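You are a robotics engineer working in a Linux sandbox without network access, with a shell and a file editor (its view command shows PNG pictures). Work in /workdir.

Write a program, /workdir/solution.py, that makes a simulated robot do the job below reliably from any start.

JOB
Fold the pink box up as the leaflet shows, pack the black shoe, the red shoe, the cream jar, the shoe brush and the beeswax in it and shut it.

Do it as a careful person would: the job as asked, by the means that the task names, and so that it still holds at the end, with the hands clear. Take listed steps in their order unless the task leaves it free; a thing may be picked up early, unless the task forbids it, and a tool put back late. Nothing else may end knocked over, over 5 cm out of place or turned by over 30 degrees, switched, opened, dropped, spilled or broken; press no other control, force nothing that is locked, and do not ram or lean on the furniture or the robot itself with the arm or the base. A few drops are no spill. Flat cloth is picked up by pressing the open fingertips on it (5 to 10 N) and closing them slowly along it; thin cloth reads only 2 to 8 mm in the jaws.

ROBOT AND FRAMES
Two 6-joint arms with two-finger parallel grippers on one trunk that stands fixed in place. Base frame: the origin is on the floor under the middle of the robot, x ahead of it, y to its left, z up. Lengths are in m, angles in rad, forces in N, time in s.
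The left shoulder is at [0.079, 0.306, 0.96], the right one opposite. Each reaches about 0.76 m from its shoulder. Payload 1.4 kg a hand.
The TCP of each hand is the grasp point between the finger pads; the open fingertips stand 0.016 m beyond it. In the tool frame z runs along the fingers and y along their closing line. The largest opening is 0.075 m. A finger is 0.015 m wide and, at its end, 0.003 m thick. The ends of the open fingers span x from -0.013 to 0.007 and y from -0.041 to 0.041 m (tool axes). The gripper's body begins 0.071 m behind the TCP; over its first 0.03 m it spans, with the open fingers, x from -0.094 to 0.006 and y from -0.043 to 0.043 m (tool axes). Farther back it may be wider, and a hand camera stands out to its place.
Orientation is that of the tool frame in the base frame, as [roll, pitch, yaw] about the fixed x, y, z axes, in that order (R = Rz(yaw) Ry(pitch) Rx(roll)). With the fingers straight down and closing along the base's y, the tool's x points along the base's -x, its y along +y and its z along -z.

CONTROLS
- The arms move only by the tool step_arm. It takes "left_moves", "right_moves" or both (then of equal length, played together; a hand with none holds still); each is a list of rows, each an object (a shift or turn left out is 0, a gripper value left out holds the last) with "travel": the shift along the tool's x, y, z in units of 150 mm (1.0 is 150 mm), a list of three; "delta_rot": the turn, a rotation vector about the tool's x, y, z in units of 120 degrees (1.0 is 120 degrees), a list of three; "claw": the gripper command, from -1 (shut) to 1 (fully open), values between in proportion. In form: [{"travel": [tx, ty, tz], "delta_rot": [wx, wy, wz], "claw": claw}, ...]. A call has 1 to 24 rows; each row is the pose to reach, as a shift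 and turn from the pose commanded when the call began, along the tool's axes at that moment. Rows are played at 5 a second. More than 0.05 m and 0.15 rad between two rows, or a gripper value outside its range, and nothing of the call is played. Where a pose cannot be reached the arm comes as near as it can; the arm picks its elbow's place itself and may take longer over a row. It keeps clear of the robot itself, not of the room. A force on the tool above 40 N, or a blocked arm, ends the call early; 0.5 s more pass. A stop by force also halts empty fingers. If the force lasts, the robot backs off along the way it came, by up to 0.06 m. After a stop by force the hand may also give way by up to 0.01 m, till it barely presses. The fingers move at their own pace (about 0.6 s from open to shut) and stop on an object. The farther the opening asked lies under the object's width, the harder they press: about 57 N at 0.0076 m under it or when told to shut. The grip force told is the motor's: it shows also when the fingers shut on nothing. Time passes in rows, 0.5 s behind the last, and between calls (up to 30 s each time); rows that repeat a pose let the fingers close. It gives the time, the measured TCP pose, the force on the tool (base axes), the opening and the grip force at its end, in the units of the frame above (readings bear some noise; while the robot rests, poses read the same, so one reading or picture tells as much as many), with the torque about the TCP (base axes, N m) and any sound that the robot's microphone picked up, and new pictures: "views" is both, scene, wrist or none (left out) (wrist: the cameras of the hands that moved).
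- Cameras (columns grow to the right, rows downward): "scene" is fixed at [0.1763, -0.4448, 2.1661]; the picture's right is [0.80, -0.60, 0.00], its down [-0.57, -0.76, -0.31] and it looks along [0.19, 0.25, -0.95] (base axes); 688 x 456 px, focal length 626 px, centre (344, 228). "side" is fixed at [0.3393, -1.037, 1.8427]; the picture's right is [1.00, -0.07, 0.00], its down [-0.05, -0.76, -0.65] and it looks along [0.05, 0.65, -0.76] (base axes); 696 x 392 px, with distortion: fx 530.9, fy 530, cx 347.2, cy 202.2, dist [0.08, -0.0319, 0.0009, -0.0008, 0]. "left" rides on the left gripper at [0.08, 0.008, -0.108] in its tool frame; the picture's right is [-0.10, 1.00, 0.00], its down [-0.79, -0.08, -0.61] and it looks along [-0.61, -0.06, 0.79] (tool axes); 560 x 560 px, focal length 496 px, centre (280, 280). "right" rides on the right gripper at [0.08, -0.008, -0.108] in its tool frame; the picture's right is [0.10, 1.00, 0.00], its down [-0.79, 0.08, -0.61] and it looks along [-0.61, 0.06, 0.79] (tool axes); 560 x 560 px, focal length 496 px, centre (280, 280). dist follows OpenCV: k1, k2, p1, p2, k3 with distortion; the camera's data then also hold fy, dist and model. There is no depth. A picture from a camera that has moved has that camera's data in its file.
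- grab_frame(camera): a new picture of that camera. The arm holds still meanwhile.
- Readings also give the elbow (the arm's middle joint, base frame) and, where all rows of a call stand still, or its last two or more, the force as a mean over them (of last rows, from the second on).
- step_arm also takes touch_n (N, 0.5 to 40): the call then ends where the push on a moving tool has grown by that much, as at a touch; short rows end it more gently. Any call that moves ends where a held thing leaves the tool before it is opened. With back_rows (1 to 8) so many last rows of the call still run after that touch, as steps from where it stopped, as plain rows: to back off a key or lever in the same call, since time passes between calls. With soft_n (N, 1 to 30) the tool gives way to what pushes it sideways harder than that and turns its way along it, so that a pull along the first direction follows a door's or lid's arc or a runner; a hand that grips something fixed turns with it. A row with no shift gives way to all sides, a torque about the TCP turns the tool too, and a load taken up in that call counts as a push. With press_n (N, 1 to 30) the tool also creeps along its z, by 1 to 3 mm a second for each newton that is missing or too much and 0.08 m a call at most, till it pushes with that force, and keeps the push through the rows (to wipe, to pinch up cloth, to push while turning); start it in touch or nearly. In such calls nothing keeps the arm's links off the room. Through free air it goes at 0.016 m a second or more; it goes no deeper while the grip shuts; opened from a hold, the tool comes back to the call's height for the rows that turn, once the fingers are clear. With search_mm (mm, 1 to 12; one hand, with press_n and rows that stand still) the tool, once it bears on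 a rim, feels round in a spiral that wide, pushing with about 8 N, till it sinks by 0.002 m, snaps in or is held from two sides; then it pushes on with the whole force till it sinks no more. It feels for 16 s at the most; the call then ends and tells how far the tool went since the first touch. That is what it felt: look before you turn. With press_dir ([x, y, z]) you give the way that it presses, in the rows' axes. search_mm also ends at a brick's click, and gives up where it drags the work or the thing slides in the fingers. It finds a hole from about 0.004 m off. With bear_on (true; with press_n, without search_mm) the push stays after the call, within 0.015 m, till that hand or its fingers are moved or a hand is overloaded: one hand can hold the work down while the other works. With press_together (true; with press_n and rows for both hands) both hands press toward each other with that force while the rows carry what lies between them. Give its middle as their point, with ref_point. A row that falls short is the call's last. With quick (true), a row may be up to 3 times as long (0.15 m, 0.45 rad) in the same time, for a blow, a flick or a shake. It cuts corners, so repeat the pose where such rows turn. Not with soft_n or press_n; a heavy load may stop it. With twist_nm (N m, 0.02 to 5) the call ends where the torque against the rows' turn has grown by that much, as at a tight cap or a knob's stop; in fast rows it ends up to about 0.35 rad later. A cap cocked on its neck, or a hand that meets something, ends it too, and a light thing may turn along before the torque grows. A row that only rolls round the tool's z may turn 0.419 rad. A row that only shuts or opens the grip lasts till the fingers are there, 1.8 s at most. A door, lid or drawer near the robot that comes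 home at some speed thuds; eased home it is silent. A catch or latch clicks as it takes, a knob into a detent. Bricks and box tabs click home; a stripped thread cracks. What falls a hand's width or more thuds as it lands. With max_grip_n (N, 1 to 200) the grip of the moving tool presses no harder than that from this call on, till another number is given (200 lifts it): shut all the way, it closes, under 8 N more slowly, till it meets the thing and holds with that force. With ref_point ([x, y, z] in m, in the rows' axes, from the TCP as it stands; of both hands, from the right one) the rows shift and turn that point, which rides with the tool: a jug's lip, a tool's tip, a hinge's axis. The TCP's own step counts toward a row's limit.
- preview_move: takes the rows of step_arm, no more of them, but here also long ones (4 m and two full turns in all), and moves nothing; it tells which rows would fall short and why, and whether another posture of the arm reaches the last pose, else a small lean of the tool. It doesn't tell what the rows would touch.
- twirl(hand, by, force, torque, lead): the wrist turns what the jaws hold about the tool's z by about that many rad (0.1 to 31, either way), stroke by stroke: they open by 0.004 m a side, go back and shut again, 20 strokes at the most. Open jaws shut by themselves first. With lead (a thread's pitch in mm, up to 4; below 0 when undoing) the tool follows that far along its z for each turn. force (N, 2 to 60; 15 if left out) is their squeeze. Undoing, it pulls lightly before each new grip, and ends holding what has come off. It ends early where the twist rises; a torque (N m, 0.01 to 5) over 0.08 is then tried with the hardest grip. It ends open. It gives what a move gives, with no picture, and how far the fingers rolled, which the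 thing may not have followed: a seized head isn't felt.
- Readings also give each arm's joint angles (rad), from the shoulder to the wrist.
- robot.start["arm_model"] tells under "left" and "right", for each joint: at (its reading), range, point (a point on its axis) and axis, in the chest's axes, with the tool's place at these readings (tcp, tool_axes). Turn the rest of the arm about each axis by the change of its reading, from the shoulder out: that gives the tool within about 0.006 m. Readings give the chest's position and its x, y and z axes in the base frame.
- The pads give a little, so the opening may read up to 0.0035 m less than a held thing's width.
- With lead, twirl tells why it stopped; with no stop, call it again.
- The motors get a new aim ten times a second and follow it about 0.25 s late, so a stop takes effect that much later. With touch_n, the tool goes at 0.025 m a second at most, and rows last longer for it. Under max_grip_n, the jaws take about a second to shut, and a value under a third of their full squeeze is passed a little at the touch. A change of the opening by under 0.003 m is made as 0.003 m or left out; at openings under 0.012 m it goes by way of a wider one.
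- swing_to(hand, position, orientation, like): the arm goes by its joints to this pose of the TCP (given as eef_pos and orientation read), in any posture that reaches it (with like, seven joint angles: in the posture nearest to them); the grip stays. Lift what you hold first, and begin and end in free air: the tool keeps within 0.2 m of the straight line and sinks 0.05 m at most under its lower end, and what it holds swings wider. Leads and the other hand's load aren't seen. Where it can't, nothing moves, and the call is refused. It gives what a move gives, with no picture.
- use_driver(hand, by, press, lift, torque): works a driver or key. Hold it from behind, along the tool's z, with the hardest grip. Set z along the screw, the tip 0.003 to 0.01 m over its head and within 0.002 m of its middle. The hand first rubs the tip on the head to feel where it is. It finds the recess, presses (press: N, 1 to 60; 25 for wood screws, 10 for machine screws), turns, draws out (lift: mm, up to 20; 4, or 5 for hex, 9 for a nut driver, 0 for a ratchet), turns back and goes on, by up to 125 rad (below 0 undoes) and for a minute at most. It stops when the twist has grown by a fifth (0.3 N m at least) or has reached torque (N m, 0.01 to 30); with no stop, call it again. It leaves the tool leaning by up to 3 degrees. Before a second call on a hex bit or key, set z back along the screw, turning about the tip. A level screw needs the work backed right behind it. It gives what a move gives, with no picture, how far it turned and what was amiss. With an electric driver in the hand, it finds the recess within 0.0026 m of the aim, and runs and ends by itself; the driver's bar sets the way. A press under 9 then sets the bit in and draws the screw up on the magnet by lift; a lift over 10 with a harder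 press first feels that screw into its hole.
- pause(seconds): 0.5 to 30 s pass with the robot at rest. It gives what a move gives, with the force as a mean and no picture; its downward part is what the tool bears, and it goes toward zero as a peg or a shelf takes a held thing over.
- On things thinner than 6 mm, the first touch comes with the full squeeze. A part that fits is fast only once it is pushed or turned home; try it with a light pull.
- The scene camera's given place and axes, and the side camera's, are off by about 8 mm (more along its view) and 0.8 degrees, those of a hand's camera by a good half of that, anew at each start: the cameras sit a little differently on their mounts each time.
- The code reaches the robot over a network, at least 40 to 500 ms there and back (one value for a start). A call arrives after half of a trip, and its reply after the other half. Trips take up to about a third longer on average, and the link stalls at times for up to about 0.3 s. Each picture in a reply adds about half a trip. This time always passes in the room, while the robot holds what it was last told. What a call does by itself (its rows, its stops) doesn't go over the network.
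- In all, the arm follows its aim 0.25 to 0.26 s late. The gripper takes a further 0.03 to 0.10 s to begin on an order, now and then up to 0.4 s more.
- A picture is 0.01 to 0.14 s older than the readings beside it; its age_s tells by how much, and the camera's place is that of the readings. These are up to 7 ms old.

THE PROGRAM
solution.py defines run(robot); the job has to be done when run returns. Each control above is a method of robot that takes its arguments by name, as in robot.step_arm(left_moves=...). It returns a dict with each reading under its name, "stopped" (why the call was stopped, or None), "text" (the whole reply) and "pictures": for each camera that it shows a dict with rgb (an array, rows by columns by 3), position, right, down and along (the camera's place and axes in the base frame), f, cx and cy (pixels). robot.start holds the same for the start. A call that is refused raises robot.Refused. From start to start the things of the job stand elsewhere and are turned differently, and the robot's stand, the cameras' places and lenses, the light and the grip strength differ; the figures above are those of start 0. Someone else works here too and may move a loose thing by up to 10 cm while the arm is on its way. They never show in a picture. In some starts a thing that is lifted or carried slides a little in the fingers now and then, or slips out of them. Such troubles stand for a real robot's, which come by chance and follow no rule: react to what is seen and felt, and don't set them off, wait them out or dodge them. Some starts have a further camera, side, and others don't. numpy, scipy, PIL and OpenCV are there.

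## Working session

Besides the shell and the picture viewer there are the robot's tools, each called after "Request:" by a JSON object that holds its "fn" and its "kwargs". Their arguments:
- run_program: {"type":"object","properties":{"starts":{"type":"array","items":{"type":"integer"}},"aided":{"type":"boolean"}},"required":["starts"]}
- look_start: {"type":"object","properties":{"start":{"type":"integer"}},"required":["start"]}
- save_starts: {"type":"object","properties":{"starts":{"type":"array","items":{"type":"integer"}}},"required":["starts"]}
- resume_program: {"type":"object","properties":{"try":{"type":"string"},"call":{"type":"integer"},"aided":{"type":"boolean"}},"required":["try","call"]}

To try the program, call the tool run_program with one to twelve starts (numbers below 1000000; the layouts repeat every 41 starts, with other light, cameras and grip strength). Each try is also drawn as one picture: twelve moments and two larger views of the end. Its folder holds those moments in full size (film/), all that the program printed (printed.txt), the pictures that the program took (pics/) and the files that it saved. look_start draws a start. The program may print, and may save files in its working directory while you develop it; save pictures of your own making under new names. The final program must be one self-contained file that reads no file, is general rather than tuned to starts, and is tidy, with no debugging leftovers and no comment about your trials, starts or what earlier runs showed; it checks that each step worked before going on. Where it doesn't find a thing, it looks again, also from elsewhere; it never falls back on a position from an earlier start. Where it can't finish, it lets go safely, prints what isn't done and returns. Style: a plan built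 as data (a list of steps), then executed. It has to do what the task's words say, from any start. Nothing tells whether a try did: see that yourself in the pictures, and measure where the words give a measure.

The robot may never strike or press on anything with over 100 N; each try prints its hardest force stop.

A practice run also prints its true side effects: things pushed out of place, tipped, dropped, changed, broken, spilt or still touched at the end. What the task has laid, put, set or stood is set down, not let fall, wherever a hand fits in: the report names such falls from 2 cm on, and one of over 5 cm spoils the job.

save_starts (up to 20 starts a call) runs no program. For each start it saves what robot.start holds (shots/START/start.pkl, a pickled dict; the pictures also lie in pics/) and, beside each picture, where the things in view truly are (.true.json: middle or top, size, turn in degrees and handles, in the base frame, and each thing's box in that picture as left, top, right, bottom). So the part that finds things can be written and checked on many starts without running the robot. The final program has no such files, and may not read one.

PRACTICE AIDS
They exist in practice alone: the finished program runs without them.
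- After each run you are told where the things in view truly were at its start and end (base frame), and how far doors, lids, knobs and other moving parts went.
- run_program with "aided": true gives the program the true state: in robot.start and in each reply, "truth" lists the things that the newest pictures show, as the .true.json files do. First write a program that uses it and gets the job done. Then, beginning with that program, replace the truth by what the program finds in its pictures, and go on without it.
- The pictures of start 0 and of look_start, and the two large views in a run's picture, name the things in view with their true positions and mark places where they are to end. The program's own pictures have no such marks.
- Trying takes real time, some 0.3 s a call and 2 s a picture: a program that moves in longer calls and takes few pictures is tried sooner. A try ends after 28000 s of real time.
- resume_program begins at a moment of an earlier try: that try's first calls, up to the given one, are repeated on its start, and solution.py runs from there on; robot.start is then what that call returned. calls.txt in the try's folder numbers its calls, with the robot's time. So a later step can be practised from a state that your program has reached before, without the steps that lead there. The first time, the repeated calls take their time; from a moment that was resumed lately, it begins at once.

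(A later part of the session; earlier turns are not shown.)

```bash
cd /workdir && cat src/c_arm.py src/k_run.py
```

```text
# ---------------------------------------------------------------- arms

class Pose:
    """Where the tool is to be: its true pose, the jaws' opening and the force it exerts at a point of the tool."""

    def __init__(self, tool, gap=None, force=(0, 0, 0), at=(0, 0, TIP)):
        self.tool, self.gap = tool, gap
        self.force, self.at = np.array(force, float), np.array(at, float)

    def toward(self, other, share):
        gap = None if other.gap is None else self.gap + (other.gap - self.gap) * share
        at = other.at if other.force.any() else self.at
        return Pose(blend(self.tool, other.tool, share), gap, self.force + (other.force - self.force) * share, at)

    def moved(self, frame):
        return Pose(frame @ self.tool, self.gap, self.force @ frame[:3, :3].T, self.at)

    def point(self, tool=None):
        return apply(self.tool if tool is None else tool, self.at[..., None, :])[..., 0, :]

    def __getitem__(self, index):
        return Pose(self.tool[index], self.gap[index], self.force[index], self.at[index])


def stack(poses):
    """Many poses as one that holds arrays."""
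    return Pose(*(np.array([getattr(pose, name) for pose in poses], float) for name in ("tool", "gap", "force", "at")))


class Arm:
    """One arm, steered in true poses: its calibration, give under load and friction are made up for."""

    def __init__(self, cell, hand):
        self.cell, self.hand, self.calibrated, self.load, self.sent = cell, hand, False, None, []
        self.goal = Pose(np.eye(4), self.gap())
        self.resume()

    def reading(self, name):
        return self.cell.readings[f"{self.hand}_{name}"]

    def read_pose(self):
        return pose_of(Rotation.from_euler("xyz", self.reading("orientation")).as_matrix(),
                       np.array(self.reading("eef_pos")) * 1000)

    def joints(self):
        return solve(self.hand, self.read_pose())

    def gap(self):
        return self.reading("finger_gap") * 1000

    def force(self):
        return np.array(self.reading("ft_force"))

    def bent_joints(self):
        """The joint angles with the links' bend under their weight and under the force asked for."""
        q = self.joints()
        frames = links(self.hand, q)
        return q + sag(frames) - LOAD_FLEX * torques(frames, self.goal.point(frames[6]), self.goal.force)

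    def tool(self):
        world = self.cell.world
        return world.stand(self.hand) @ forward(self.hand, self.bent_joints() + world.offsets(self.hand))

    def push(self):
        """The force that the tool exerts, from how far its joints give way."""
        q = self.joints()
        frames = links(self.hand, q)
        give = (torques(frames, self.goal.point(frames[6]), np.eye(3)) / STIFFNESS).T
        return np.linalg.lstsq(give, self.command - self.trail - self.trim - q, rcond=None)[0]

    def plan(self, pose):
        """The readings to expect at a pose, the command that gives them, and the margin to the arm's limits."""
        q = solve(self.hand, inverse(self.cell.world.stand(self.hand)) @ pose.tool)
        frames = links(self.hand, q)
        load = torques(frames, pose.point(frames[6]), pose.force)
        expected = q - self.cell.world.offsets(self.hand) - sag(frames) + LOAD_FLEX * load
        command = expected + load / STIFFNESS
        return expected, command, np.minimum(slack(q), slack(command))

    def swing(self, pose):
        """Go by the joints to a pose in free air."""
        _, command, margin = self.plan(pose)
        expect(margin > 0, f"the {self.hand} arm cannot reach its place")
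        target, sign = forward(self.hand, command), -SIDE[self.hand]
        like = [sign * command[0], command[1], 0.0, command[2] + np.pi / 2, command[3],
                np.pi / 2 - sign * command[4], sign * command[5]]
        self.cell.call("swing_to", hand=self.hand, position=(target[:3, 3] / 1000).tolist(),
                       orientation=Rotation.from_matrix(target[:3, :3]).as_euler("xyz").tolist(),
                       like=[float(angle) for angle in like])
        self.start_from(pose.tool, command)
        if pose.gap is not None and abs(pose.gap - self.goal.gap) > 0.5:
            self.move(pose)

    def row_count(self, before, after, step, turn):
        """How many rows the way between two poses takes."""
        _, commands, margins = self.plan(stack([before, after]))
        expect(margins[1] > min(margins[0], 0) - 1, f"the {self.hand} arm cannot reach its place")
        way = inverse(forward(self.hand, commands[0])) @ forward(self.hand, commands[1])
        return int(max(length(way[:3, 3]) / step, length(turn_of(way)) / turn)) + 1

    def encode(self, rows):
        """The rows of one call of step_arm; each joint is led by as much as its friction holds it back."""
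        origin, moves, self.sent = inverse(forward(self.hand, self.command)), [], []
        for pose, aim in zip(rows, self.plan(stack(rows))[1]):
            self.trail = np.clip(self.trail + 2 * (aim - self.aim), -FRICTION, FRICTION)
            self.goal, self.aim = pose, aim
            self.command = np.clip(aim + self.trail + self.trim, LOW + 0.003, HIGH - 0.003)
            self.sent.append((self.goal, self.aim, self.trail, self.command))
            way = origin @ forward(self.hand, self.command)
            moves.append({"travel": (way[:3, 3] / 150).tolist(), "delta_rot": (turn_of(way) / 120).tolist(),
                          "claw": float(np.clip(2 * pose.gap / OPEN - 1, -1, 1))})
        return moves

    def fell_short(self, row, by):
        """Go on from the row with which a call ended, at a little less than was asked."""
        self.goal, self.aim, self.trail, self.command = self.sent[row - 1]
        self.astray += by

    def move(self, *poses, **options):
        self.cell.move({self: poses}, **options)

    def settle(self, within=0.8):
        """Trim the command in free air till the fingertips stand where they should."""
        for _ in range(4):
            miss = inverse(self.goal.tool) @ self.tool()
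            if np.linalg.norm(apply(miss, (0, 0, TIP)) - (0, 0, TIP)) < within and np.linalg.norm(turn_of(miss)) < 0.5:
                return
            error = self.plan(self.goal)[0] - self.joints()
            self.trail = np.clip(self.trail + 4 * error, -FRICTION, FRICTION)
            self.trim = np.clip(self.trim + 0.7 * error, -0.012, 0.012)
            self.move(self.goal)

    def squeeze(self):
        """Shut the jaws anew till they lie flat on the card: they stop short on a flap that gives way. Tells if they hold it."""
        for _ in range(3):
            if self.gap() > 2.6:
                self.move(*[Pose(self.goal.tool, 13.0, self.goal.force, self.goal.at)] * 2, *[self.goal] * 4)
                print("  squeezed", self.gap())  #D
        return 1 < self.gap() < 6

    def start_from(self, tool, command):
        self.goal, self.command, self.aim = Pose(tool, self.goal.gap), command, command
        self.trail, self.trim, self.astray = np.zeros(6), np.zeros(6), 0.0

    def resume(self):
        """Take the arm's measured place as its command, after a call that was stopped."""
        self.goal = Pose(self.goal.tool, self.goal.gap)
        self.start_from(self.tool(), self.joints())


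class Cell:
    """The robot, its latest readings and what is known of its surroundings."""

    def __init__(self, robot):
        self.robot, self.readings = robot, robot.start
        self.world = World()
        self.near_edge, self.left_edge = 0.0, 1000.0
        self.fixtures, self.things, self.packed = NOTHING, {}, {}
        self.put_aside, self.drawn = set(), []
        self.creased, self.clicks, self.station, self.setbacks = set(), 0, self.world.box(), []
        self.arms = {hand: Arm(self, hand) for hand in HANDS}

    def inside_table(self, points):
        return np.minimum(points[..., 0] - self.near_edge, self.left_edge - points[..., 1])

    def contents(self):
        """Points on the packed things, in the box's frame."""
        return np.concatenate([NOTHING] + [apply(pose, thing_points(name)) for name, pose in self.packed.items()])

    def loose_points(self, without=None):
        return np.concatenate([NOTHING] + [apply(pose, thing_points(name)) for name, pose in self.things.items() if name != without])

    def obstacles(self, without=None):
        """Points on all that stands on the table."""
        box = apply(self.world.box(), np.r_[surface(self.world.angles()), self.contents()])
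        return np.r_[self.fixtures, box, self.loose_points(without)]

    def call(self, name, **arguments):
        reply = getattr(self.robot, name)(**arguments)
        if "left_eef_pos" in reply:
            self.readings = reply
        self.clicks += sum(line.count("click") for line in reply["text"].splitlines() if line.startswith("heard"))
        return reply

    def move(self, ways, step=25.0, turn=6.0, holding=False, **options):
        """Move one arm, or both in step, through poses. A slip from the jaws is a fault only while holding."""
        rows = {arm: [arm.goal] for arm in ways}
        for poses in zip(*ways.values()):
            ends = {arm: Pose(pose.tool, rows[arm][-1].gap if pose.gap is None else pose.gap, pose.force, pose.at)
                    for arm, pose in zip(ways, poses)}
            count = max(arm.row_count(rows[arm][-1], end, step, turn) for arm, end in ends.items())
            for arm, end in ends.items():
                rows[arm] += [rows[arm][-1].toward(end, (i + 1) / count) for i in range(count)]
        first, count = 1, len(next(iter(rows.values())))
        while first < count:
            kept = {arm: [arm.goal] * count for arm in self.arms.values()}
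            reply = self.call("step_arm", **{f"{arm.hand}_moves": arm.encode(way[first:first + 24]) for arm, way in rows.items()}, **options)
            if reply["stopped"]:
                for arm in kept:
                    arm.resume()
                row = re.search(r"stopped in row (\d+)", reply["text"])
                expect(row and "left the tool" in reply["stopped"] and not holding, f"a move was stopped ({reply['stopped']})")
                return self.move({arm: way[first + int(row[1]) - 1:] for arm, way in {**kept, **rows}.items()}, step, turn, **options)
            short = re.search(r"out of reach\D*(\d+).*short by ([\d.]+) m and ([\d.]+) rad", reply["text"])
            for arm in rows if short else ():
                arm.fell_short(int(short[1]), 1000 * float(short[2]) + 200 * float(short[3]))
            expect(not short or max(arm.astray for arm in rows) < 14, "an arm cannot follow its way")
            first += int(short[1]) if short else 24

    def look(self, camera):
        """A picture, taken when the arm that carries the camera has come to rest."""
        arm, corners = self.arms.get(camera), np.diag([150, 150, 1])
        for _ in range(6 if arm else 0):
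            before = apply(arm.read_pose(), corners)
            self.call("pause", seconds=0.5)
            if length(apply(arm.read_pose(), corners) - before).max() < 1.5:
                break
        return View(camera, self.call("grab_frame", camera=camera)["pictures"][camera], arm)


# ---------------------------------------------------------------- the plan

EASY, POOR, PATIENCE = 12.5, 4.0, 12        # scores of ways, and setbacks that one stage may have


class Fold:
    """A step that turns a crease, and maybe others along with it, to some angle at least. It may need another step first."""

    def __init__(self, name, ways, act, least, after=None, along=()):
        self.name, self.ways, self.act, self.least, self.after, self.creases = name, ways, act, least, after, (name, *along)

    def done(self, cell):
        return min(map(cell.world.angle, self.creases)) >= self.least

    def ready(self, cell):
        return self.after is None or self.after.done(cell)

    def planner(self, cell):
        return functools.partial(arrange, cell, self.ways(cell.world.angles(), self.name))

    def perform(self, cell, ways):
        make_room(cell, Space(cell, [], [pose for way in ways for pose in way.outline()]))
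        self.act(cell, self.name, *ways)
        survey(cell)
        expect(self.done(cell), f"the {self.name} did not stay folded")


class Crease(Fold):
    """A fold that keeps only if it has once been led far past its place."""

    def done(self, cell):
        return self.name in cell.creased and super().done(cell)


class Pack:
    """A step that puts a thing into the box. One that is hard to take waits for the others, or is brought nearer first."""

    def __init__(self, name):
        self.name = name

    def done(self, cell):
        return self.name in cell.packed

    def ready(self, cell):
        return self.name in cell.things

    def planner(self, cell):
        if not self.ready(cell):
            return lambda box, least: (least, [])
        drags = ways_out(cell, self.name)
        if drags:
            return lambda box, least: (EASY, drags)
        if hope_for(cell, self.name) < min(max(hope_for(cell, other) for other in cell.things), 14):
            return lambda box, least: (least, [])
        transfers = Transfers(cell, self.name, cell.obstacles(self.name))
        without_box = Transfers(cell, self.name, np.r_[cell.fixtures, cell.loose_points(self.name)])
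        inside = np.r_[surface(cell.world.angles()), cell.contents()]
        handy = transfers.easy or self.name in cell.put_aside
        nearer = functools.cache(lambda: ways_aside(cell, self.name, Space(cell, [])))

        def plan(box, least):
            goal, obstacles = slots(cell, self.name, box)[0], np.r_[cell.fixtures, apply(box, inside)]
            score, ways = transfers.best(goal, obstacles, least, 12)
            if without_box.hope > transfers.hope + 3:       # where it is now, the box is in the hand's way
                its_score, its_ways = without_box.best(goal, obstacles, score, 12)
                if its_ways and sweep(its_ways[0].arm, stack(its_ways[0].outline()), obstacles)[0].min() > 10:
                    return its_score, its_ways
            return (score, ways) if (score > EASY and not transfers.allowance) or handy or not nearer() else (EASY, nearer())

        return plan

    def perform(self, cell, ways):
        (draw_out if len(ways) == 1 else transfer)(cell, self.name, *ways)
        survey(cell)


class Calibrate:
    """A step that gives an arm its bearings, and with it the camera over the table."""

    def __init__(self, hand):
        self.hand = hand

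    def done(self, cell):
        return cell.arms[self.hand].calibrated

    def perform(self, cell):
        survey(cell, surroundings=True)
        calibrate(cell, self.hand)
        survey(cell, surroundings=True)


class Unhem:
    """A step that gets a thing out of an awkward place while the flat blank leaves room for that."""

    def __init__(self, name):
        self.name = name

    def done(self, cell):
        return not ways_out(cell, self.name)

    def perform(self, cell):
        unhem(cell, self.name)


def setbacks_at(cell, box):
    return sum((apart(box, other) < (35, 20)).all() for other in cell.setbacks)


def choose_station(cell, planners):
    """The pose of the box at which the open steps are easiest, allowing for what it takes to get it there."""
    here, points = cell.world.box(), surface(cell.world.angles(), lowest=0)[::2]
    things = [cKDTree(apply(pose, thing_points(name))) for name, pose in cell.things.items()]
    routes, best = Routes(cell), [-np.inf, None]

    def cost(box):
        way, overhang = apart(box, here), -cell.inside_table(apply(box, SLABS["base"])).min()
        in_the_way = sum(thing.query(apply(box, points), distance_upper_bound=30)[0].min() < 30 for thing in things)
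        moving = 0.15 + way[0] / 1000 + way[1] / 300 + 0.1 * in_the_way
        lid_away = max(box[0, 1], 0)
        return moving * (box is not here) + max(overhang, 0) / 300 + 0.5 * lid_away + 0.15 * setbacks_at(cell, box) ** 2

    def consider(boxes):
        for its_cost, box in sorted(zip(map(cost, boxes), boxes), key=lambda option: option[0]):
            worth, feasible = len(planners) - its_cost, False
            for step, planner in planners.items():
                if worth <= best[0]:
                    break
                score, ways = planner(box, POOR)
                worth -= 1 - min((score - POOR) / 12, 1) ** 2
                feasible |= bool(ways) and step.ready(cell)
            else:
                if feasible and worth > best[0] and (box is here or routes.to(box) is not None):
                    best[:] = worth, box

    def with_room(places):
        boxes = box_at(*places.T)
        return list(boxes[box_room(cell, boxes) > 15])

    consider([here] + with_room(grid(range(300, 501, 40), range(-120, 121, 60), range(-180, 180, 30))))
    if best[0] < 0.35:
        consider(with_room(grid(range(260, 521, 20), range(-240, 241, 40), range(-180, 180, 15))))
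    for steps in ((20, 30, 15), (10, 15, 7.5)):
        if best[1] is not None and best[1] is not here:
            consider(with_room(place_of(best[1]) + grid(*[(-each, 0, each) for each in steps])))
    expect(best[1] is not None, "there is no place for the box at which the arms can go on")
    print("== station", place_of(best[1]), "%.2f" % best[0])  #D
    return best[1]


def in_turn(cell, steps):
    steps[0].perform(cell)


def easiest_first(cell, steps):
    """Do one of a stage's open steps, after moving the box if none is easy where it is."""
    def best_here():
        options = [(*planner(cell.world.box(), 0.0), step) for step, planner in planners.items() if step.ready(cell)]
        return max(options, key=lambda option: min(option[0], EASY + 4), default=(0, [], None))

    planners, cell.station = {step: step.planner(cell) for step in steps}, cell.world.box()
    score, ways, step = best_here()
    if score < EASY or setbacks_at(cell, cell.station) > 1:
        cell.station = choose_station(cell, planners)
        bring_box(cell, cell.station)
        planners = {step: step.planner(cell) for step in steps}
        score, ways, step = best_here()
    expect(ways, "the arms cannot reach what is to be done")
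    note(step, score, ways)  #D
    step.perform(cell, ways)


LIFTS = [Fold(f"{end} side", lift_side_ways, lift_side, 25) for end in ENDS]
PLAN = [
    ("calibrate the arms", in_turn, [Calibrate(hand) for hand in HANDS]),
    ("bring the things within reach", in_turn, [Unhem(name) for name in THINGS]),
    ("fold up the sides", easiest_first, LIFTS + [Crease(lift.name, bend_side_ways, bend_side, 72, after=lift) for lift in LIFTS]),
    ("fold the four ears in", easiest_first,
     [Crease(f"{end} {which} ear", ear_ways, turn_flap, 70) for which in ("front", "back") for end in ENDS]),
    ("fold the front wall up, over and into its slots", easiest_first, [Fold("front wall", roll_ways, roll_front, 75, along=["inner wall"])]),
    ("raise the back wall with the lid", easiest_first, [Fold("back wall", raise_lid_ways, raise_lid, 20)]),
    ("fold the lid's wings in", easiest_first, [Crease(f"{end} wing", wing_ways, turn_flap, 75) for end in ENDS]),
    ("fold the lid's flap in", easiest_first, [Crease("lid flap", flap_ways, turn_flap, 45)]),
    ("pack the things", easiest_first, [Pack(name) for name in THINGS]),
    ("shut the lid", easiest_first, [Fold("lid", shut_ways, shut_lid, 80, along=["back wall"])]),
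]


def finish(cell, advance, steps):
    """Work at a stage till all its steps are seen to be done, or patience runs out. Tells which."""
    cell.setbacks, troubles = [], (Stuck, cell.robot.Refused)
    for _ in range(len(steps) + PATIENCE):
        if all(step.done(cell) for step in steps):
            break
        try:
            advance(cell, [step for step in steps if not step.done(cell)])
        except troubles as trouble:
            print("Setback:", trouble)
            cell.setbacks.append(cell.station)
            withdraw(cell)
            with contextlib.suppress(*troubles):
                survey(cell)
    return all(step.done(cell) for step in steps)


def run(robot):
    cell = Cell(robot)
    cell = begin(robot)  #D
    for index, (title, advance, steps) in enumerate(PLAN):
        if skip(cell, index, title): continue  #D
        if not finish(cell, advance, steps):
            withdraw(cell)
            print("Not done:", "; ".join(stage[0] for stage in PLAN[index:]))
            return
    print("The box is folded, packed and shut.")
```

```bash
cd /workdir && cat src/h_pack.py && grep -n "hooked" runs/112_start*/log.txt | cut -c1-220
```

```text
# ---------------------------------------------------------------- handling the things

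SLOTS = {"black shoe": (47, -24, 0), "red shoe": (47, 32, 0), "cream jar": (-82, -20, 0),
         "shoe brush": (-62, 40, 0), "beeswax": (-35, -20, 90)}
HOVER, PULL, HOPELESS = 80.0, 60.0, -8.0


class Grasp(Way):
    """The jaws take a thing across, pitched along it. If they come skewed or tilted, they turn it their way as they shut."""

    def __init__(self, name, across, pitch, along, skew=0, tilt=0, play=15):
        long, wide, high = THINGS[name]
        self.frame, self.kind = np.eye(4), (across % 180 * (long > wide), pitch, along)
        self.width = long if abs(sin(across)) > 0.9 else wide
        self.gap = min(self.width / cos(skew) + 2 * play, OPEN)
        spot = shift(z=max(high / 2, 14, 12 + self.gap / 2 * abs(sin(tilt)))) @ rz(across) @ shift(along)
        hand = DOWN @ ry(pitch) @ shift(z=10 - TIP)
        self.held, self.turn = spot @ hand, rz(skew) @ spot @ rx(tilt) @ hand
        self.cost = abs(pitch) / 10 + abs(skew) / 4 + abs(tilt) / 3 + abs(along) / 6 + (15 - play) / 4 + (self.width > wide)

    def at(self, height, gap):
        return Pose(self.frame @ shift(z=height) @ self.turn, gap)

    def outline(self):
        return [self.at(height, self.gap) for height in (HOVER, 35, 0)]


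@functools.cache
def grasps(name, plain):
    """The ways to pick a thing up, plain or of all kinds, and the ways to set it down."""
    long, wide, _ = THINGS[name]
    turns = range(0, 360, 30 if long == wide else 90 if long < 60 else 180)
    choices = list(itertools.product(turns, range(-45, 46, 15), (0,) if plain or name != "shoe brush" else (0, -17, 17)))
    skews = (0,) if long == wide else (0, -15, 15, -30, 30)
    manners = itertools.product(skews, (0,) if plain else (0, -12, 12, -24, 24), (15,) if plain else (15, 5))
    picks = [Grasp(name, *choice, *manner) for manner in manners for choice in choices]
    return Ways(picks, NOTHING), [Grasp(name, *choice, play=1) for choice in choices]


class Transfers:
    """The ways in which either hand can pick a thing up, to choose from for a goal."""

    def __init__(self, cell, name, obstacles, pose=None):
        pose = cell.things[name] if pose is None else pose
        for plain in (True, False):
            picks, places = grasps(name, plain)
            found = {arm: picks.open_to(arm, pose, obstacles, -3 if plain else 4) for arm in cell.arms.values()}
            self.hope = max((room - pick.cost for options in found.values() for pick, room, _ in options), default=-np.inf)
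            if self.hope > 8:
                break
        self.allowance = np.clip(8 - self.hope, 0, 30)      # a thing that is hard to take is taken all the same
        self.options, self.easy = [], False
        for arm, options in found.items():
            best = {pick.kind: (room, pick.given(arm, pose)) for pick, room, _ in reversed(options)}
            if best:
                self.options.append((arm, best, Ways([place for place in places if place.kind in best], NOTHING)))
            self.easy |= plain and any(abs(pick.kind[1]) <= 15 and room > 7 for room, pick in best.values())

    def best(self, goal, obstacles, least, spare):
        """The best score above the least, and the pick and the place that have it."""
        best = least, []
        for arm, picks, places in self.options:
            for place, room, _ in places.open_to(arm, goal, obstacles, spare):
                its_room, pick = picks[place.kind]
                score = min(min(room, its_room) - pick.cost + self.allowance, room)
                if score > best[0]:
                    best = score, [pick, place.given(arm, goal)]
        return best


def hope_for(cell, name, pose=None):
    """How well a thing could be taken if the box were out of the way."""
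    return max(Transfers(cell, name, np.r_[cell.fixtures, cell.loose_points(name)], pose).hope, -30)


def look_for(cell, view, name, expected):
    """A thing's pose near where it is expected, turned as little from that as can be. A grazing view tells nothing."""
    score, seen = see_thing(view, cell.world, name, [expected[:2, 3]], 26, expected[2, 3] - TABLE)
    print("  look", name, "%.2f" % score, None if seen is None else place_of(seen) - place_of(expected), "%.0f" % steepness(cell.world.camera(view)[:3, 3], expected[:3, 3]))  #D
    if score > LIKELY[name] and steepness(cell.world.camera(view)[:3, 3], expected[:3, 3]) > 38:
        return shift(*seen[:3, 3]) @ rz(place_of(expected)[2] + wrap(place_of(seen)[2] - place_of(expected)[2], min(LOOKS[name][3], 180)))


def aim_at(cell, view, name, pick):
    """Make sure that the thing still lies where the pick expects it, and let the pick follow it."""
    seen = look_for(cell, view, name, pick.frame)
    if seen is None:
        del cell.things[name]
    else:
        cell.things[name] = seen
    expect(seen is not None and (apart(seen, pick.frame) < (20, 20)).all(), f"the {name} is not where it was")
    pick.frame = seen


def pick_up(cell, name, pick):
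    arm = pick.arm
    park(cell, OTHER[arm.hand])
    aim_at(cell, peek(arm, apply(pick.frame, (0, 0, 15)), pick.at(HOVER, OPEN).tool), name, pick)
    travel(arm, pick.at(HOVER, pick.gap))
    arm.move(pick.at(45, pick.gap))
    if steepness(apply(arm.tool(), EYE), pick.frame[:3, 3]) > 45:
        aim_at(cell, cell.look(arm.hand), name, pick)
        arm.move(pick.at(40, pick.gap))
    arm.settle(1.5)
    arm.move(pick.at(0, pick.gap), step=12)
    show("astride", pick)
    expect(pick.miss()[2] < 6, f"the fingers came down on the {name}")
    arm.move(*[pick.at(0, 0.0)] * 7, max_grip_n=20)
    show("gripped", pick)
    expect(0.68 * pick.width < arm.gap() < pick.width + 9, f"the {name} is not between the jaws")
    arm.load = apply(inverse(pick.held), thing_points(name))
    arm.move(pick.at(15, 0.0), pick.at(50, 0.0), step=15, holding=True)


def set_down(cell, name, place):
    """Lower the thing to its place, allowing for how it has slid in the jaws. Tells whether it is seen to lie there."""
    arm, goal = place.arm, place.frame
    travel(arm, place.at(50, 0.0))
    arm.settle(1.5)
    expect(arm.gap() > 10, f"the {name} slipped from the jaws")
    held = arm.tool() @ inverse(place.held)
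    held = box_at(*place_of(held)) @ shift(z=held[2, 3] - TABLE)
    seen = look_for(cell, cell.look(arm.hand), name, held)
    if seen is not None:
        slid, turned = apply(inverse(arm.tool()), seen[:3, 3]) - apply(inverse(arm.tool()), held[:3, 3]), apart(seen, held)[1]
        if abs(slid[1]) < 5 and turned < 16 and max(length(slid), turned) > 3:
            place.frame = goal @ inverse(seen) @ held
    cell.things[name] = goal
    arm.move(place.at(40, 0.0), place.at(10, 0.0), place.at(-2, 0.0), step=10, holding=True)
    show("down", place)
    expect(place.miss()[2] < 13, f"the {name} did not come down to its place")
    gap = arm.gap() + 10
    arm.move(*[place.at(-1, gap)] * 3, max_grip_n=200)
    arm.load = None
    arm.move(place.at(35, gap), place.at(HOVER, gap), step=15)
    seen = look_for(cell, cell.look(arm.hand), name, goal)
    if seen is not None and (apart(seen, goal) < (20, 25)).all():
        cell.things[name] = seen
        return True
    return False


def slots(cell, name, box):
    """A thing's places in the box: one, or two while it is empty. At the first the shoes lie to the left."""
    ends = [np.sign(pose[0, 3] * SLOTS[other][0]) for other, pose in cell.packed.items()][:1]
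    x, y, yaw = SLOTS[name]
    return [box @ shift(x * end, y, CARD) @ rz(yaw) for end in ends or np.copysign(1, box[1, 0]) * np.array([1, -1])]


def take_stock(cell):
    """Count as packed what lies in the folded box, near enough to its place there."""
    box = cell.world.box()
    for name, pose in list(cell.things.items()) if cell.world.angle("inner wall") > 80 else ():
        if any((apart(pose, slot, min(LOOKS[name][3], 180)) < (22, 28)).all() for slot in slots(cell, name, box)):
            cell.packed[name] = shift(z=CARD) @ inverse(box) @ box_at(*place_of(cell.things.pop(name)))


def transfer(cell, name, pick, place):
    """Take a thing into the box or to another place on the table; if it will not go there, take it back."""
    pick_up(cell, name, pick)
    del cell.things[name]
    try:
        if set_down(cell, name, place):
            take_stock(cell)
    except (Stuck, cell.robot.Refused):
        cell.things.pop(name, None)
        if pick.arm.load is not None and pick.arm.gap() > 10:
            set_down(cell, name, pick)
        raise
    cell.put_aside.add(name)


class Rake(Way):
    """Half-open fingers go down behind a thing, given as points, and draw it along x."""

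    HEIGHT = 13.0

    def __init__(self, points, lean):
        x, _, z = points[abs(points[:, 1]) < 26].T
        behind = (x - (z - self.HEIGHT) * sin(lean) / cos(lean)).min() - 10 - FINGER_END / cos(lean)
        self.frame, self.cost = shift(behind, 0, self.HEIGHT), lean / 15
        self.turn = rz(180) @ ry(-lean) @ DOWN @ shift(z=-TIP)

    def at(self, height, pull=0.0):
        return Pose(self.frame @ shift(pull, 0, height) @ self.turn, 26.0)

    def outline(self):
        return [self.at(HOVER), self.at(40), self.at(0), self.at(0, PULL + 10), self.at(HOVER, PULL)]

    def draw(self, name):
        self.arm.move(self.at(0), step=8)
        show("behind", self)
        expect(self.miss()[2] < 8, f"the fingers came down on the {name}")
        self.arm.move(self.at(0, PULL + 10), step=8)
        show("raked", self)
        self.arm.move(self.at(4, PULL), self.at(HOVER, PULL), step=12)


class Drag(Hold):
    """Shut fingertips press on a thing that they cannot get behind, and draw it along x."""

    def __init__(self, roll, lean):
        super().__init__((6, 0), roll, lean, (2, 0, -3), 0.0)
        self.cost += 15

    def drawn(self, height, share=0.0):
        return self.at(height, share).moved(shift(*PULL * self.frame[:3, 0]))

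    def outline(self):
        return [self.at(HOVER), self.at(35), self.at(5), self.drawn(5), self.drawn(HOVER)]

    def draw(self, name):
        for height in range(THINGS[name][2] - 3, 0, -4):
            self.arm.move(self.at(height), step=6)
            show(("drag", height), self)
            if self.arm.push()[2] < -2:
                break
        self.arm.move(self.at(height, 1), self.drawn(height, 1), step=6)
        show("drawn", self)
        self.arm.move(self.drawn(height), self.drawn(HOVER), step=12)


def ways_out(cell, name):
    """The way to draw a thing toward the table's middle, if it is hard to take where it lies. Shoes are hard to hold askew."""
    if name not in cell.things or cell.drawn.count(name) > 2:
        return []
    pose, obstacles, options = cell.things[name], cell.obstacles(name), [(-np.inf, [])]
    (x, y, _), points, hope = place_of(pose), apply(pose, thing_points(name)), hope_for(cell, name)
    to_rake, to_drag = (HOPELESS, HOPELESS) if name in cell.put_aside else (16, 9) if name.endswith("shoe") else (10, HOPELESS)
    for turn in range(-60, 61, 15) if hope < to_rake else ():
        frame = box_at(x, y, bearing(380 - x, -y / 3) + turn)
        pull = shift(*PULL * frame[:3, 0])
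        here, there = apply(inverse(frame), points), apply(pull, points)
        gain = min(hope_for(cell, name, pull @ pose), 20) - hope + (max(reach_to(pose), 480) - max(reach_to(pull @ pose), 480)) / 15
        safe = cell.inside_table(there).min() > min(cell.inside_table(points).min(), 20)
        if not safe or room_to(obstacles[obstacles[:, 2] > TABLE + 8], there) < 8 or gain < (2 if hope > HOPELESS else 0):
            continue
        kinds = [Ways([Rake(here, lean) for lean in (0, 20, 35, 45, 52)], [here] * 3 + [NOTHING] * 2)]
        if hope < to_drag and not turn:
            kinds.append(Ways([Drag(roll, lean) for roll in range(0, 360, 30) for lean in range(-45, 46, 15)], NOTHING))
        gain -= abs(turn) / 20 + 5 * (Space(cell, []).room(there) < -6)
        options += [(gain + min(room, 12) - way.cost, [way.given(arm, frame)])
                    for kind in kinds for arm in cell.arms.values() for way, room, _ in kind.open_to(arm, frame, obstacles)]
    return max(options, key=lambda option: option[0])[1]


def draw_out(cell, name, way):
    cell.drawn.append(name)
    print("== draw", name, type(way).__name__, way.arm.hand, "c%.0f" % way.cost, place_of(cell.things[name]), place_of(way.frame)[2])  #D
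    park(cell, OTHER[way.arm.hand])
    high, low = way.outline()[:2]
    travel(way.arm, high)
    way.arm.move(low)
    way.arm.settle(1.5)
    way.draw(name)
    cell.things[name] = shift(*0.9 * PULL * way.frame[:3, 0]) @ cell.things[name]


def unhem(cell, name):
    for way in ways_out(cell, name):
        draw_out(cell, name, way)
        survey(cell)


class Space:
    """The part of the table that the box and the hands are going to need."""

    def __init__(self, cell, boxes, poses=()):
        points = surface(cell.world.angles(), lowest=0)
        floor = np.r_[points[points[:, 2] < 50, :2], grid(range(-100, 101, 25), range(-50, 51, 25))]
        floor = apply(np.array([cell.world.box(), *boxes]), np.c_[floor, np.zeros(len(floor))])[..., :2]
        self.floor, self.poses = cKDTree(floor.reshape(-1, 2)), stack(poses) if poses else None

    def room(self, points):
        """How much room a thing, given as points, leaves."""
        room = self.floor.query(points[:, :2])[0].min() - 14
        return room if self.poses is None else min(room, hand_clearance(self.poses.tool, self.poses.gap, points).min() - 6)


def ways_aside(cell, name, space):
    """The pick and place that take a thing out of a space: far from the table's middle, but in easy reach."""
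    obstacles = cell.obstacles(name)
    goals = box_at(*grid(np.arange(cell.near_edge + 34, 600, 25), np.arange(cell.left_edge - 34, -600, -25), range(0, 180, 30)).T)
    points = apply(goals, thing_points(name)[::3])
    crowding = np.maximum(45 - room_to(obstacles, points), 0)
    costs = np.maximum(400 - length(goals[:, :2, 3] - (390, 0)), 0) / 15 + crowding / 4 + np.maximum(abs(reach_to(goals) - 340) - 120, 0) / 8
    costs += 12 * ~in_plain_view(cell, points).all(1) + np.maximum(70 - room_to(cell.fixtures, points), 0) / 3
    usable = (cell.inside_table(points).min(1) > 8) & (crowding < 25) & (room_to(space.floor.data, points[..., :2]) > 24)
    transfers, best = Transfers(cell, name, obstacles), (-np.inf, [])
    for i in sorted(np.flatnonzero(usable), key=costs.__getitem__):
        if min(transfers.hope + transfers.allowance, 14) - costs[i] <= best[0]:
            break
        if space.room(points[i]) > 10:
            score, ways = transfers.best(goals[i], obstacles, max(best[0] + costs[i], 0), -10)
            best = max(best, (min(score, 14) - costs[i] if ways else -np.inf, ways), key=lambda option: option[0])
    if best[1]: print("== aside", name, "%.0f" % best[0], best[1][0].arm.hand, place_of(cell.things[name]), place_of(best[1][1].frame))  #D
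    return best[1]


def make_room(cell, space):
    """Put aside what lies in a space; tells whether anything did."""
    rooms = {name: space.room(apply(pose, thing_points(name))) for name, pose in cell.things.items()}
    crowding = sorted((name for name in rooms if rooms[name] < 0), key=rooms.get, reverse=True)
    for name in crowding:
        unhem(cell, name)
        ways = ways_aside(cell, name, space)
        expect(ways, f"there is no place to put the {name} aside")
        transfer(cell, name, *ways)
    return bool(crowding)


runs/112_start288/log.txt:389:  763 hooked miss [ -4.8   1.2 -12.7] P [-0.2 -0.9  1.3] g49.8/0 SR89 BR89 FW90 WT76 IW104 BW28 WL87 FLAP70
runs/112_start288/log.txt:400:  799 hooked miss [-6.2 45.7 23.1] P [ -1.4 -10.5 -14.7] g49.5/0 SR89 BR89 FW91 WT77 IW103 LID10 WL87 WR86 FLAP80
runs/112_start288/log.txt:602:  1006 hooked miss [-0.1 -5.1 18.9] P [  1.   -1.6 -12.9] g49.8/0 SR88 BR89 FW90 WT78 IW103 LID13 WL87 WR86 FLAP69
runs/112_start290/log.txt:459:  958 hooked miss [-1.   1.  -1.4] P [ 0.2  0.5 -4.6] g50.0/0 SR90 FR90 FW90 WT76 IW105 BW91 LID11 WR87 FLAP68
runs/112_start302/log.txt:380:  733 hooked miss [-0.  -0.4 -1.9] P [-0.1 -0.7 -4.3] g50.1/0 SR90 FR90 FW90 WT75 IW106 BW91 LID12 WR87 FLAP67
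runs/112_start308/log.txt:441:  882 hooked miss [ 0.3  2.6 -0.8] P [ 0.1  0.5 -4.9] g50.0/0 SL90 FL90 FW90 WT75 IW106 BW91 LID12 WL87 FLAP68
runs/112_start309/log.txt:455:  942 hooked miss [-1.6  0.5 -3. ] P [-0.   0.6 -3.8] g49.8/0 SL90 FL90 FW90 WT77 IW103 BW91 LID13 WL87 FLAP68
runs/112_start313/log.txt:463:  893 hooked miss [ 1.6  0.6 -0.9] P [ 0.3  0.6 -4.8] g49.8/0 SR89 FR90 FW90 WT76 IW105 BW91 LID11 WR87 FLAP67
runs/112_start319/log.txt:383:  749 hooked miss [-1.8 -0.1 -5.4] P [ 0.2  0.8 -2.4] g50.0/0 SR88 FR90 FW90 WT75 IW105 BW91 LID13 WR87 FLAP68
runs/112_start321/log.txt:403:  761 hooked miss [ 0.1  0.5 -2. ] P [ 0.4 -0.8 -4.3] g49.9/0 SL89 FL90 FW90 WT75 IW105 BW91 LID12 WL87 FLAP66
```

```bash
cd /workdir && sed -n 60,200p src/d_see.py; grep -n "def hand_clearance" -A22 src/a_geom.py; grep -n "def balls" -B8 -A14 src/a_geom.py; grep -n "BEAM" src/a_geom.py
```

```text
    @functools.lru_cache(8)
    def votes(self, colour):
        """For each pixel that shows the table, 1 where it has a colour and -1 where it has not."""
        low, high = np.array(colour, np.float32).T
        return np.clip(np.minimum(self.tints - low, high - self.tints) / np.float32([0.02, 0.03, 0.1]), -1, 1).min(2) * self.unhidden


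def sample(image, pixels, outside=0.0, order=1):
    return map_coordinates(image, [pixels[..., 1], pixels[..., 0]], order=order, cval=outside, output=np.float32)


def find_edges(image, usable, pixels, normals, reach, least):
    """Along each normal, the offset of the image's steepest fall, and whether there is one."""
    offsets = np.arange(-reach - 2, reach + 2.1, 0.5)
    spots = pixels[:, None] + normals[:, None] * offsets[:, None]
    values, good = sample(image, spots), sample(usable.astype(np.uint8), spots, order=0)
    fall = (values[:, :-6] - values[:, 6:]) * good[:, :-6] * good[:, 6:] * good[:, 3:-3]
    offsets = offsets[3:-3]
    best = np.clip((fall * (1 - 0.3 * abs(offsets) / reach)).argmax(1), 1, len(offsets) - 2)
    before, peak, after = (fall[np.arange(len(best)), best + i] for i in (-1, 0, 1))
    found = (peak > least) & (before > 0) & (after > 0) & (peak >= 0.95 * np.maximum(before, after))
    return offsets[best] + np.clip(0.25 * (before - after) / np.minimum(before - 2 * peak + after, -1e-6), -0.5, 0.5), found


class World:
    """A Kalman filter over the box's place and creases, the arms' joint offsets and the cameras' mounts."""

    BOX = np.arange(3)
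    ANGLE = {name: 3 + i for i, name in enumerate(HINGES)}
    OFFSETS = {"left": np.arange(17, 23), "right": np.arange(23, 29)}
    MOUNT = {"left": np.arange(29, 35), "right": np.arange(35, 41), "scene": np.arange(41, 47)}
    STAND = {"left": np.arange(47, 52), "right": np.arange(52, 57)}
    JITTER = np.arange(57, 63)
    JITTER_SPREAD = [0.7, 0.7, 0.7, 0.12, 0.12, 0.12]

    def __init__(self):
        joints, mount = [1.0, 1.0, 1.0, 3.0, 3.0, 3.0], [4.5, 4.5, 5.0, 0.35, 0.35, 0.35]
        spread = ([50, 50, 20] + [0.05] * len(HINGES) + joints * 2 + mount * 2 + [8, 8, 14, 0.8, 0.8, 0.8]
                  + [8, 5, 4, 0.5, 0.7] * 2 + self.JITTER_SPREAD)
        self.state, self.covariance = np.zeros(len(spread)), np.diag(np.square(spread))
        self.state[0] = 400.0

    def offsets(self, hand):
        return np.radians(self.state[self.OFFSETS[hand]])

    def stand(self, hand, state=None):
        """The small pose by which an arm as a whole stands off its nominal place."""
        return FOOT[hand] @ nudge(np.r_[(self.state if state is None else state)[self.STAND[hand]], 0]) @ inverse(FOOT[hand])

    def box(self, state=None):
        return box_at(*(self.state if state is None else state)[self.BOX])

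    def angle(self, name):
        return self.state[self.ANGLE[name]]

    def angles(self, state=None):
        return {name: (self.state if state is None else state)[i] for name, i in self.ANGLE.items()}

    def panels(self, state=None):
        return unfold(self.box(state), self.angles(state))

    def camera(self, view, state=None):
        state = self.state if state is None else state
        pose = view.mount @ nudge(state[self.MOUNT[view.camera]]) @ nudge(state[self.JITTER])
        if view.camera in HANDS:
            joints = view.joints + np.radians(state[self.OFFSETS[view.camera]])
            pose = self.stand(view.camera, state) @ forward(view.camera, joints) @ pose
        return pose

    def doubt_box(self, shift_by, turn_by):
        self.covariance[self.BOX, self.BOX] += np.square([shift_by, shift_by, turn_by])

    def set_angle(self, name, angle, spread):
        self._reset(self.ANGLE[name], angle, spread)

    def set_box(self, box, shift_by, turn_by):
        self.state[self.BOX] = place_of(box)
        self.doubt_box(shift_by, turn_by)

    def _reset(self, index, value, spread):
        self.state[index] = value
        self.covariance[index, :] = self.covariance[:, index] = 0
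        self.covariance[index, index] = np.square(spread)

    def _fit(self, state, active, measure, reaches):
        """Iterate edge search and a robust Gauss-Newton step; gives the state, its covariance and the last misses."""
        prior, state = np.linalg.inv(self.covariance), state.copy()
        for reach in reaches:
            offset, expected = measure(state, reach)
            misses, slopes = offset(state), np.zeros((0, len(state)))
            if len(misses) < 12:
                return self.state, self.covariance, misses, expected
            slopes = np.zeros((len(misses), len(state)))
            for i in active:
                moved = state.copy()
                moved[i] += 0.01
                slopes[:, i] = (offset(moved) - misses) / 0.01
            scale, step = max(0.7, reach / 5), np.zeros(len(state))
            for _ in range(6):
                weights = 1 / (1 + ((misses + slopes @ step) / scale) ** 2) / (2 * scale) ** 2
                information = prior + slopes.T @ (slopes * weights[:, None])
                step = -np.linalg.solve(information, slopes.T @ (weights * misses) + prior @ (state - self.state))
            state += step
            misses = misses + slopes @ step
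        return state, np.linalg.inv(information), misses, expected

    def _accept(self, state, covariance):
        self.state, self.covariance = state, covariance
        self._reset(self.JITTER, 0.0, self.JITTER_SPREAD)

    def see_fingers(self, view):
        """Calibrate a hand camera's mount from the outline of its own fingers."""
        points = np.concatenate([FINGER[i] + np.linspace(*shares)[:, None] * (FINGER[i + 1] - FINGER[i])
                                 for i, shares in enumerate(FINGER_SAMPLES)]) + (0, view.gap / 2, 0)
        along = np.concatenate([np.tile(unit(FINGER[i + 1] - FINGER[i]), (shares[2], 1))
                                for i, shares in enumerate(FINGER_SAMPLES)])
        points, along = np.r_[points, points * (1, -1, 1)], np.r_[along, -along * (1, -1, 1)]
        index = self.MOUNT[view.camera]

        def pixels(state, at):
            return view.pixels(apply(inverse(view.mount @ nudge(state[index])), at))

        def measure(state, reach):
            start = pixels(state, points)
            normals = unit(pixels(state, points + along) - start) @ [[0, -1], [1, 0]]
            offsets, found = find_edges(-view.bright, view.bright >= 0, start, normals, reach, 25)
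            edges = start + normals * offsets[:, None]
            return (lambda trial: ((pixels(trial, points) - edges) * normals).sum(1)[found]), len(points)

        state, covariance, misses, expected = self._fit(self.state, index, measure, (35, 25, 12, 8, 5, 3, 3))
        good = (abs(misses) < 0.8).sum() > 0.7 * expected
        if good:
            self._accept(state, covariance)
        return good

    def _outline(self, view, state, free):
        """The rim points that stand against the background: per panel, and all their pixels and outward normals."""
        to_camera = inverse(self.camera(view, state))
        poses = {name: to_camera @ pose for name, pose in self.panels(state).items()}
        covered = np.zeros(view.pink.shape, np.uint8)
249:def hand_clearance(tool, gap, points):
250-    """How far the hand is from the nearest of the points."""
251-    if not len(points):
252-        return np.full(np.shape(gap), np.inf)
253-    x, y, z = np.moveaxis(apply(inverse(tool), points).astype(np.float32), -1, 0)
254-    aside = abs(y) - np.asarray(gap)[..., None] / 2
255-    parts = [(0.75 * (np.interp(z, FINGER_Z, FINGER_EDGE) - x), x - 6.6, -aside, aside - np.interp(z, FINGER_Z, FINGER_BACK), z - TIP, -70 - z)]
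256-    parts += [(low[0] - x, x - high[0], abs(y) - high[1], low[2] - z, z - high[2]) for low, high in BLOCKS.astype(np.float32)]
257-    return np.min([functools.reduce(np.maximum, sides).min(-1) for sides in parts], 0)
258-
259-
260-def hand_bottom(tool, gap):
261-    """The height of the hand's lowest point, its fingers aside."""
262-    up = tool[..., 2, :3]
263-    knuckles = np.minimum(-94 * up[..., 0], 6.6 * up[..., 0]) - abs(up[..., 1]) * (gap / 2 + 24) - 40 * up[..., 2]
264-    blocks = (BLOCKS * up[..., None, None, :]).min(-2).sum(-1).min(-1)
265-    return tool[..., 2, 3] + np.minimum(knuckles, blocks)
266-
267-
226-              2: np.array([(212, 0, 52, 43), (175, 0, 53, 36), (143, 0, 75, 41), (100, 0, 59, 33), (25, 0, 68, 80), (-4, 0, 2, 62)])}
227-RADII = np.concatenate([JAW_BALLS, JAW_BALLS, *LINK_BALLS.values()])[:, 3].astype(np.float32)
228-BEHIND_HAND = slice(2 * len(JAW_BALLS) + len(LINK_BALLS[6]), None)
229-BEAM = np.array([(-100, -430, 806), (162, 430, 870)])           # it carries the arms
230-COLUMN = 78.0                                                   # the radius of what the beam stands on
231-ROUND_BEAM = BEAM + [(0, 0, -24), (4, 0, 0)]                    # what the arms keep out of
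232-
233-
234:def balls(frames, gap):
235-    jaw = JAW_BALLS[:, :3] + np.multiply.outer(gap, [(0, 0.5, 0)])
236-    return np.concatenate([apply(frames[6], jaw), apply(frames[6], jaw * (1, -1, 1))]
237-                          + [apply(frames[link], group[:, :3]) for link, group in LINK_BALLS.items()], -2).astype(np.float32)
238-
239-
240-def distance_to(block, points):
241-    return length(np.maximum(np.maximum(block[0] - points, points - block[1]), 0))
242-
243-
244-# The hand more finely: a finger's far edge and thickness along the tool's z, and the blocks behind the fingers.
245-FINGER_Z, FINGER_EDGE, FINGER_BACK = (-40, -31, -12, TIP), (-94, -45, -27, -6.3), (24, 15.4, 7.5, 2.7)
246-BLOCKS = np.array([((-94, -45, -90), (7, 45, -62)), ((-76, -32, -200), (-12, 32, -85)), ((0, -20, -138), (98, 20, -104))])
247-
248-
229:BEAM = np.array([(-100, -430, 806), (162, 430, 870)])           # it carries the arms
231:ROUND_BEAM = BEAM + [(0, 0, -24), (4, 0, 0)]                    # what the arms keep out of
```

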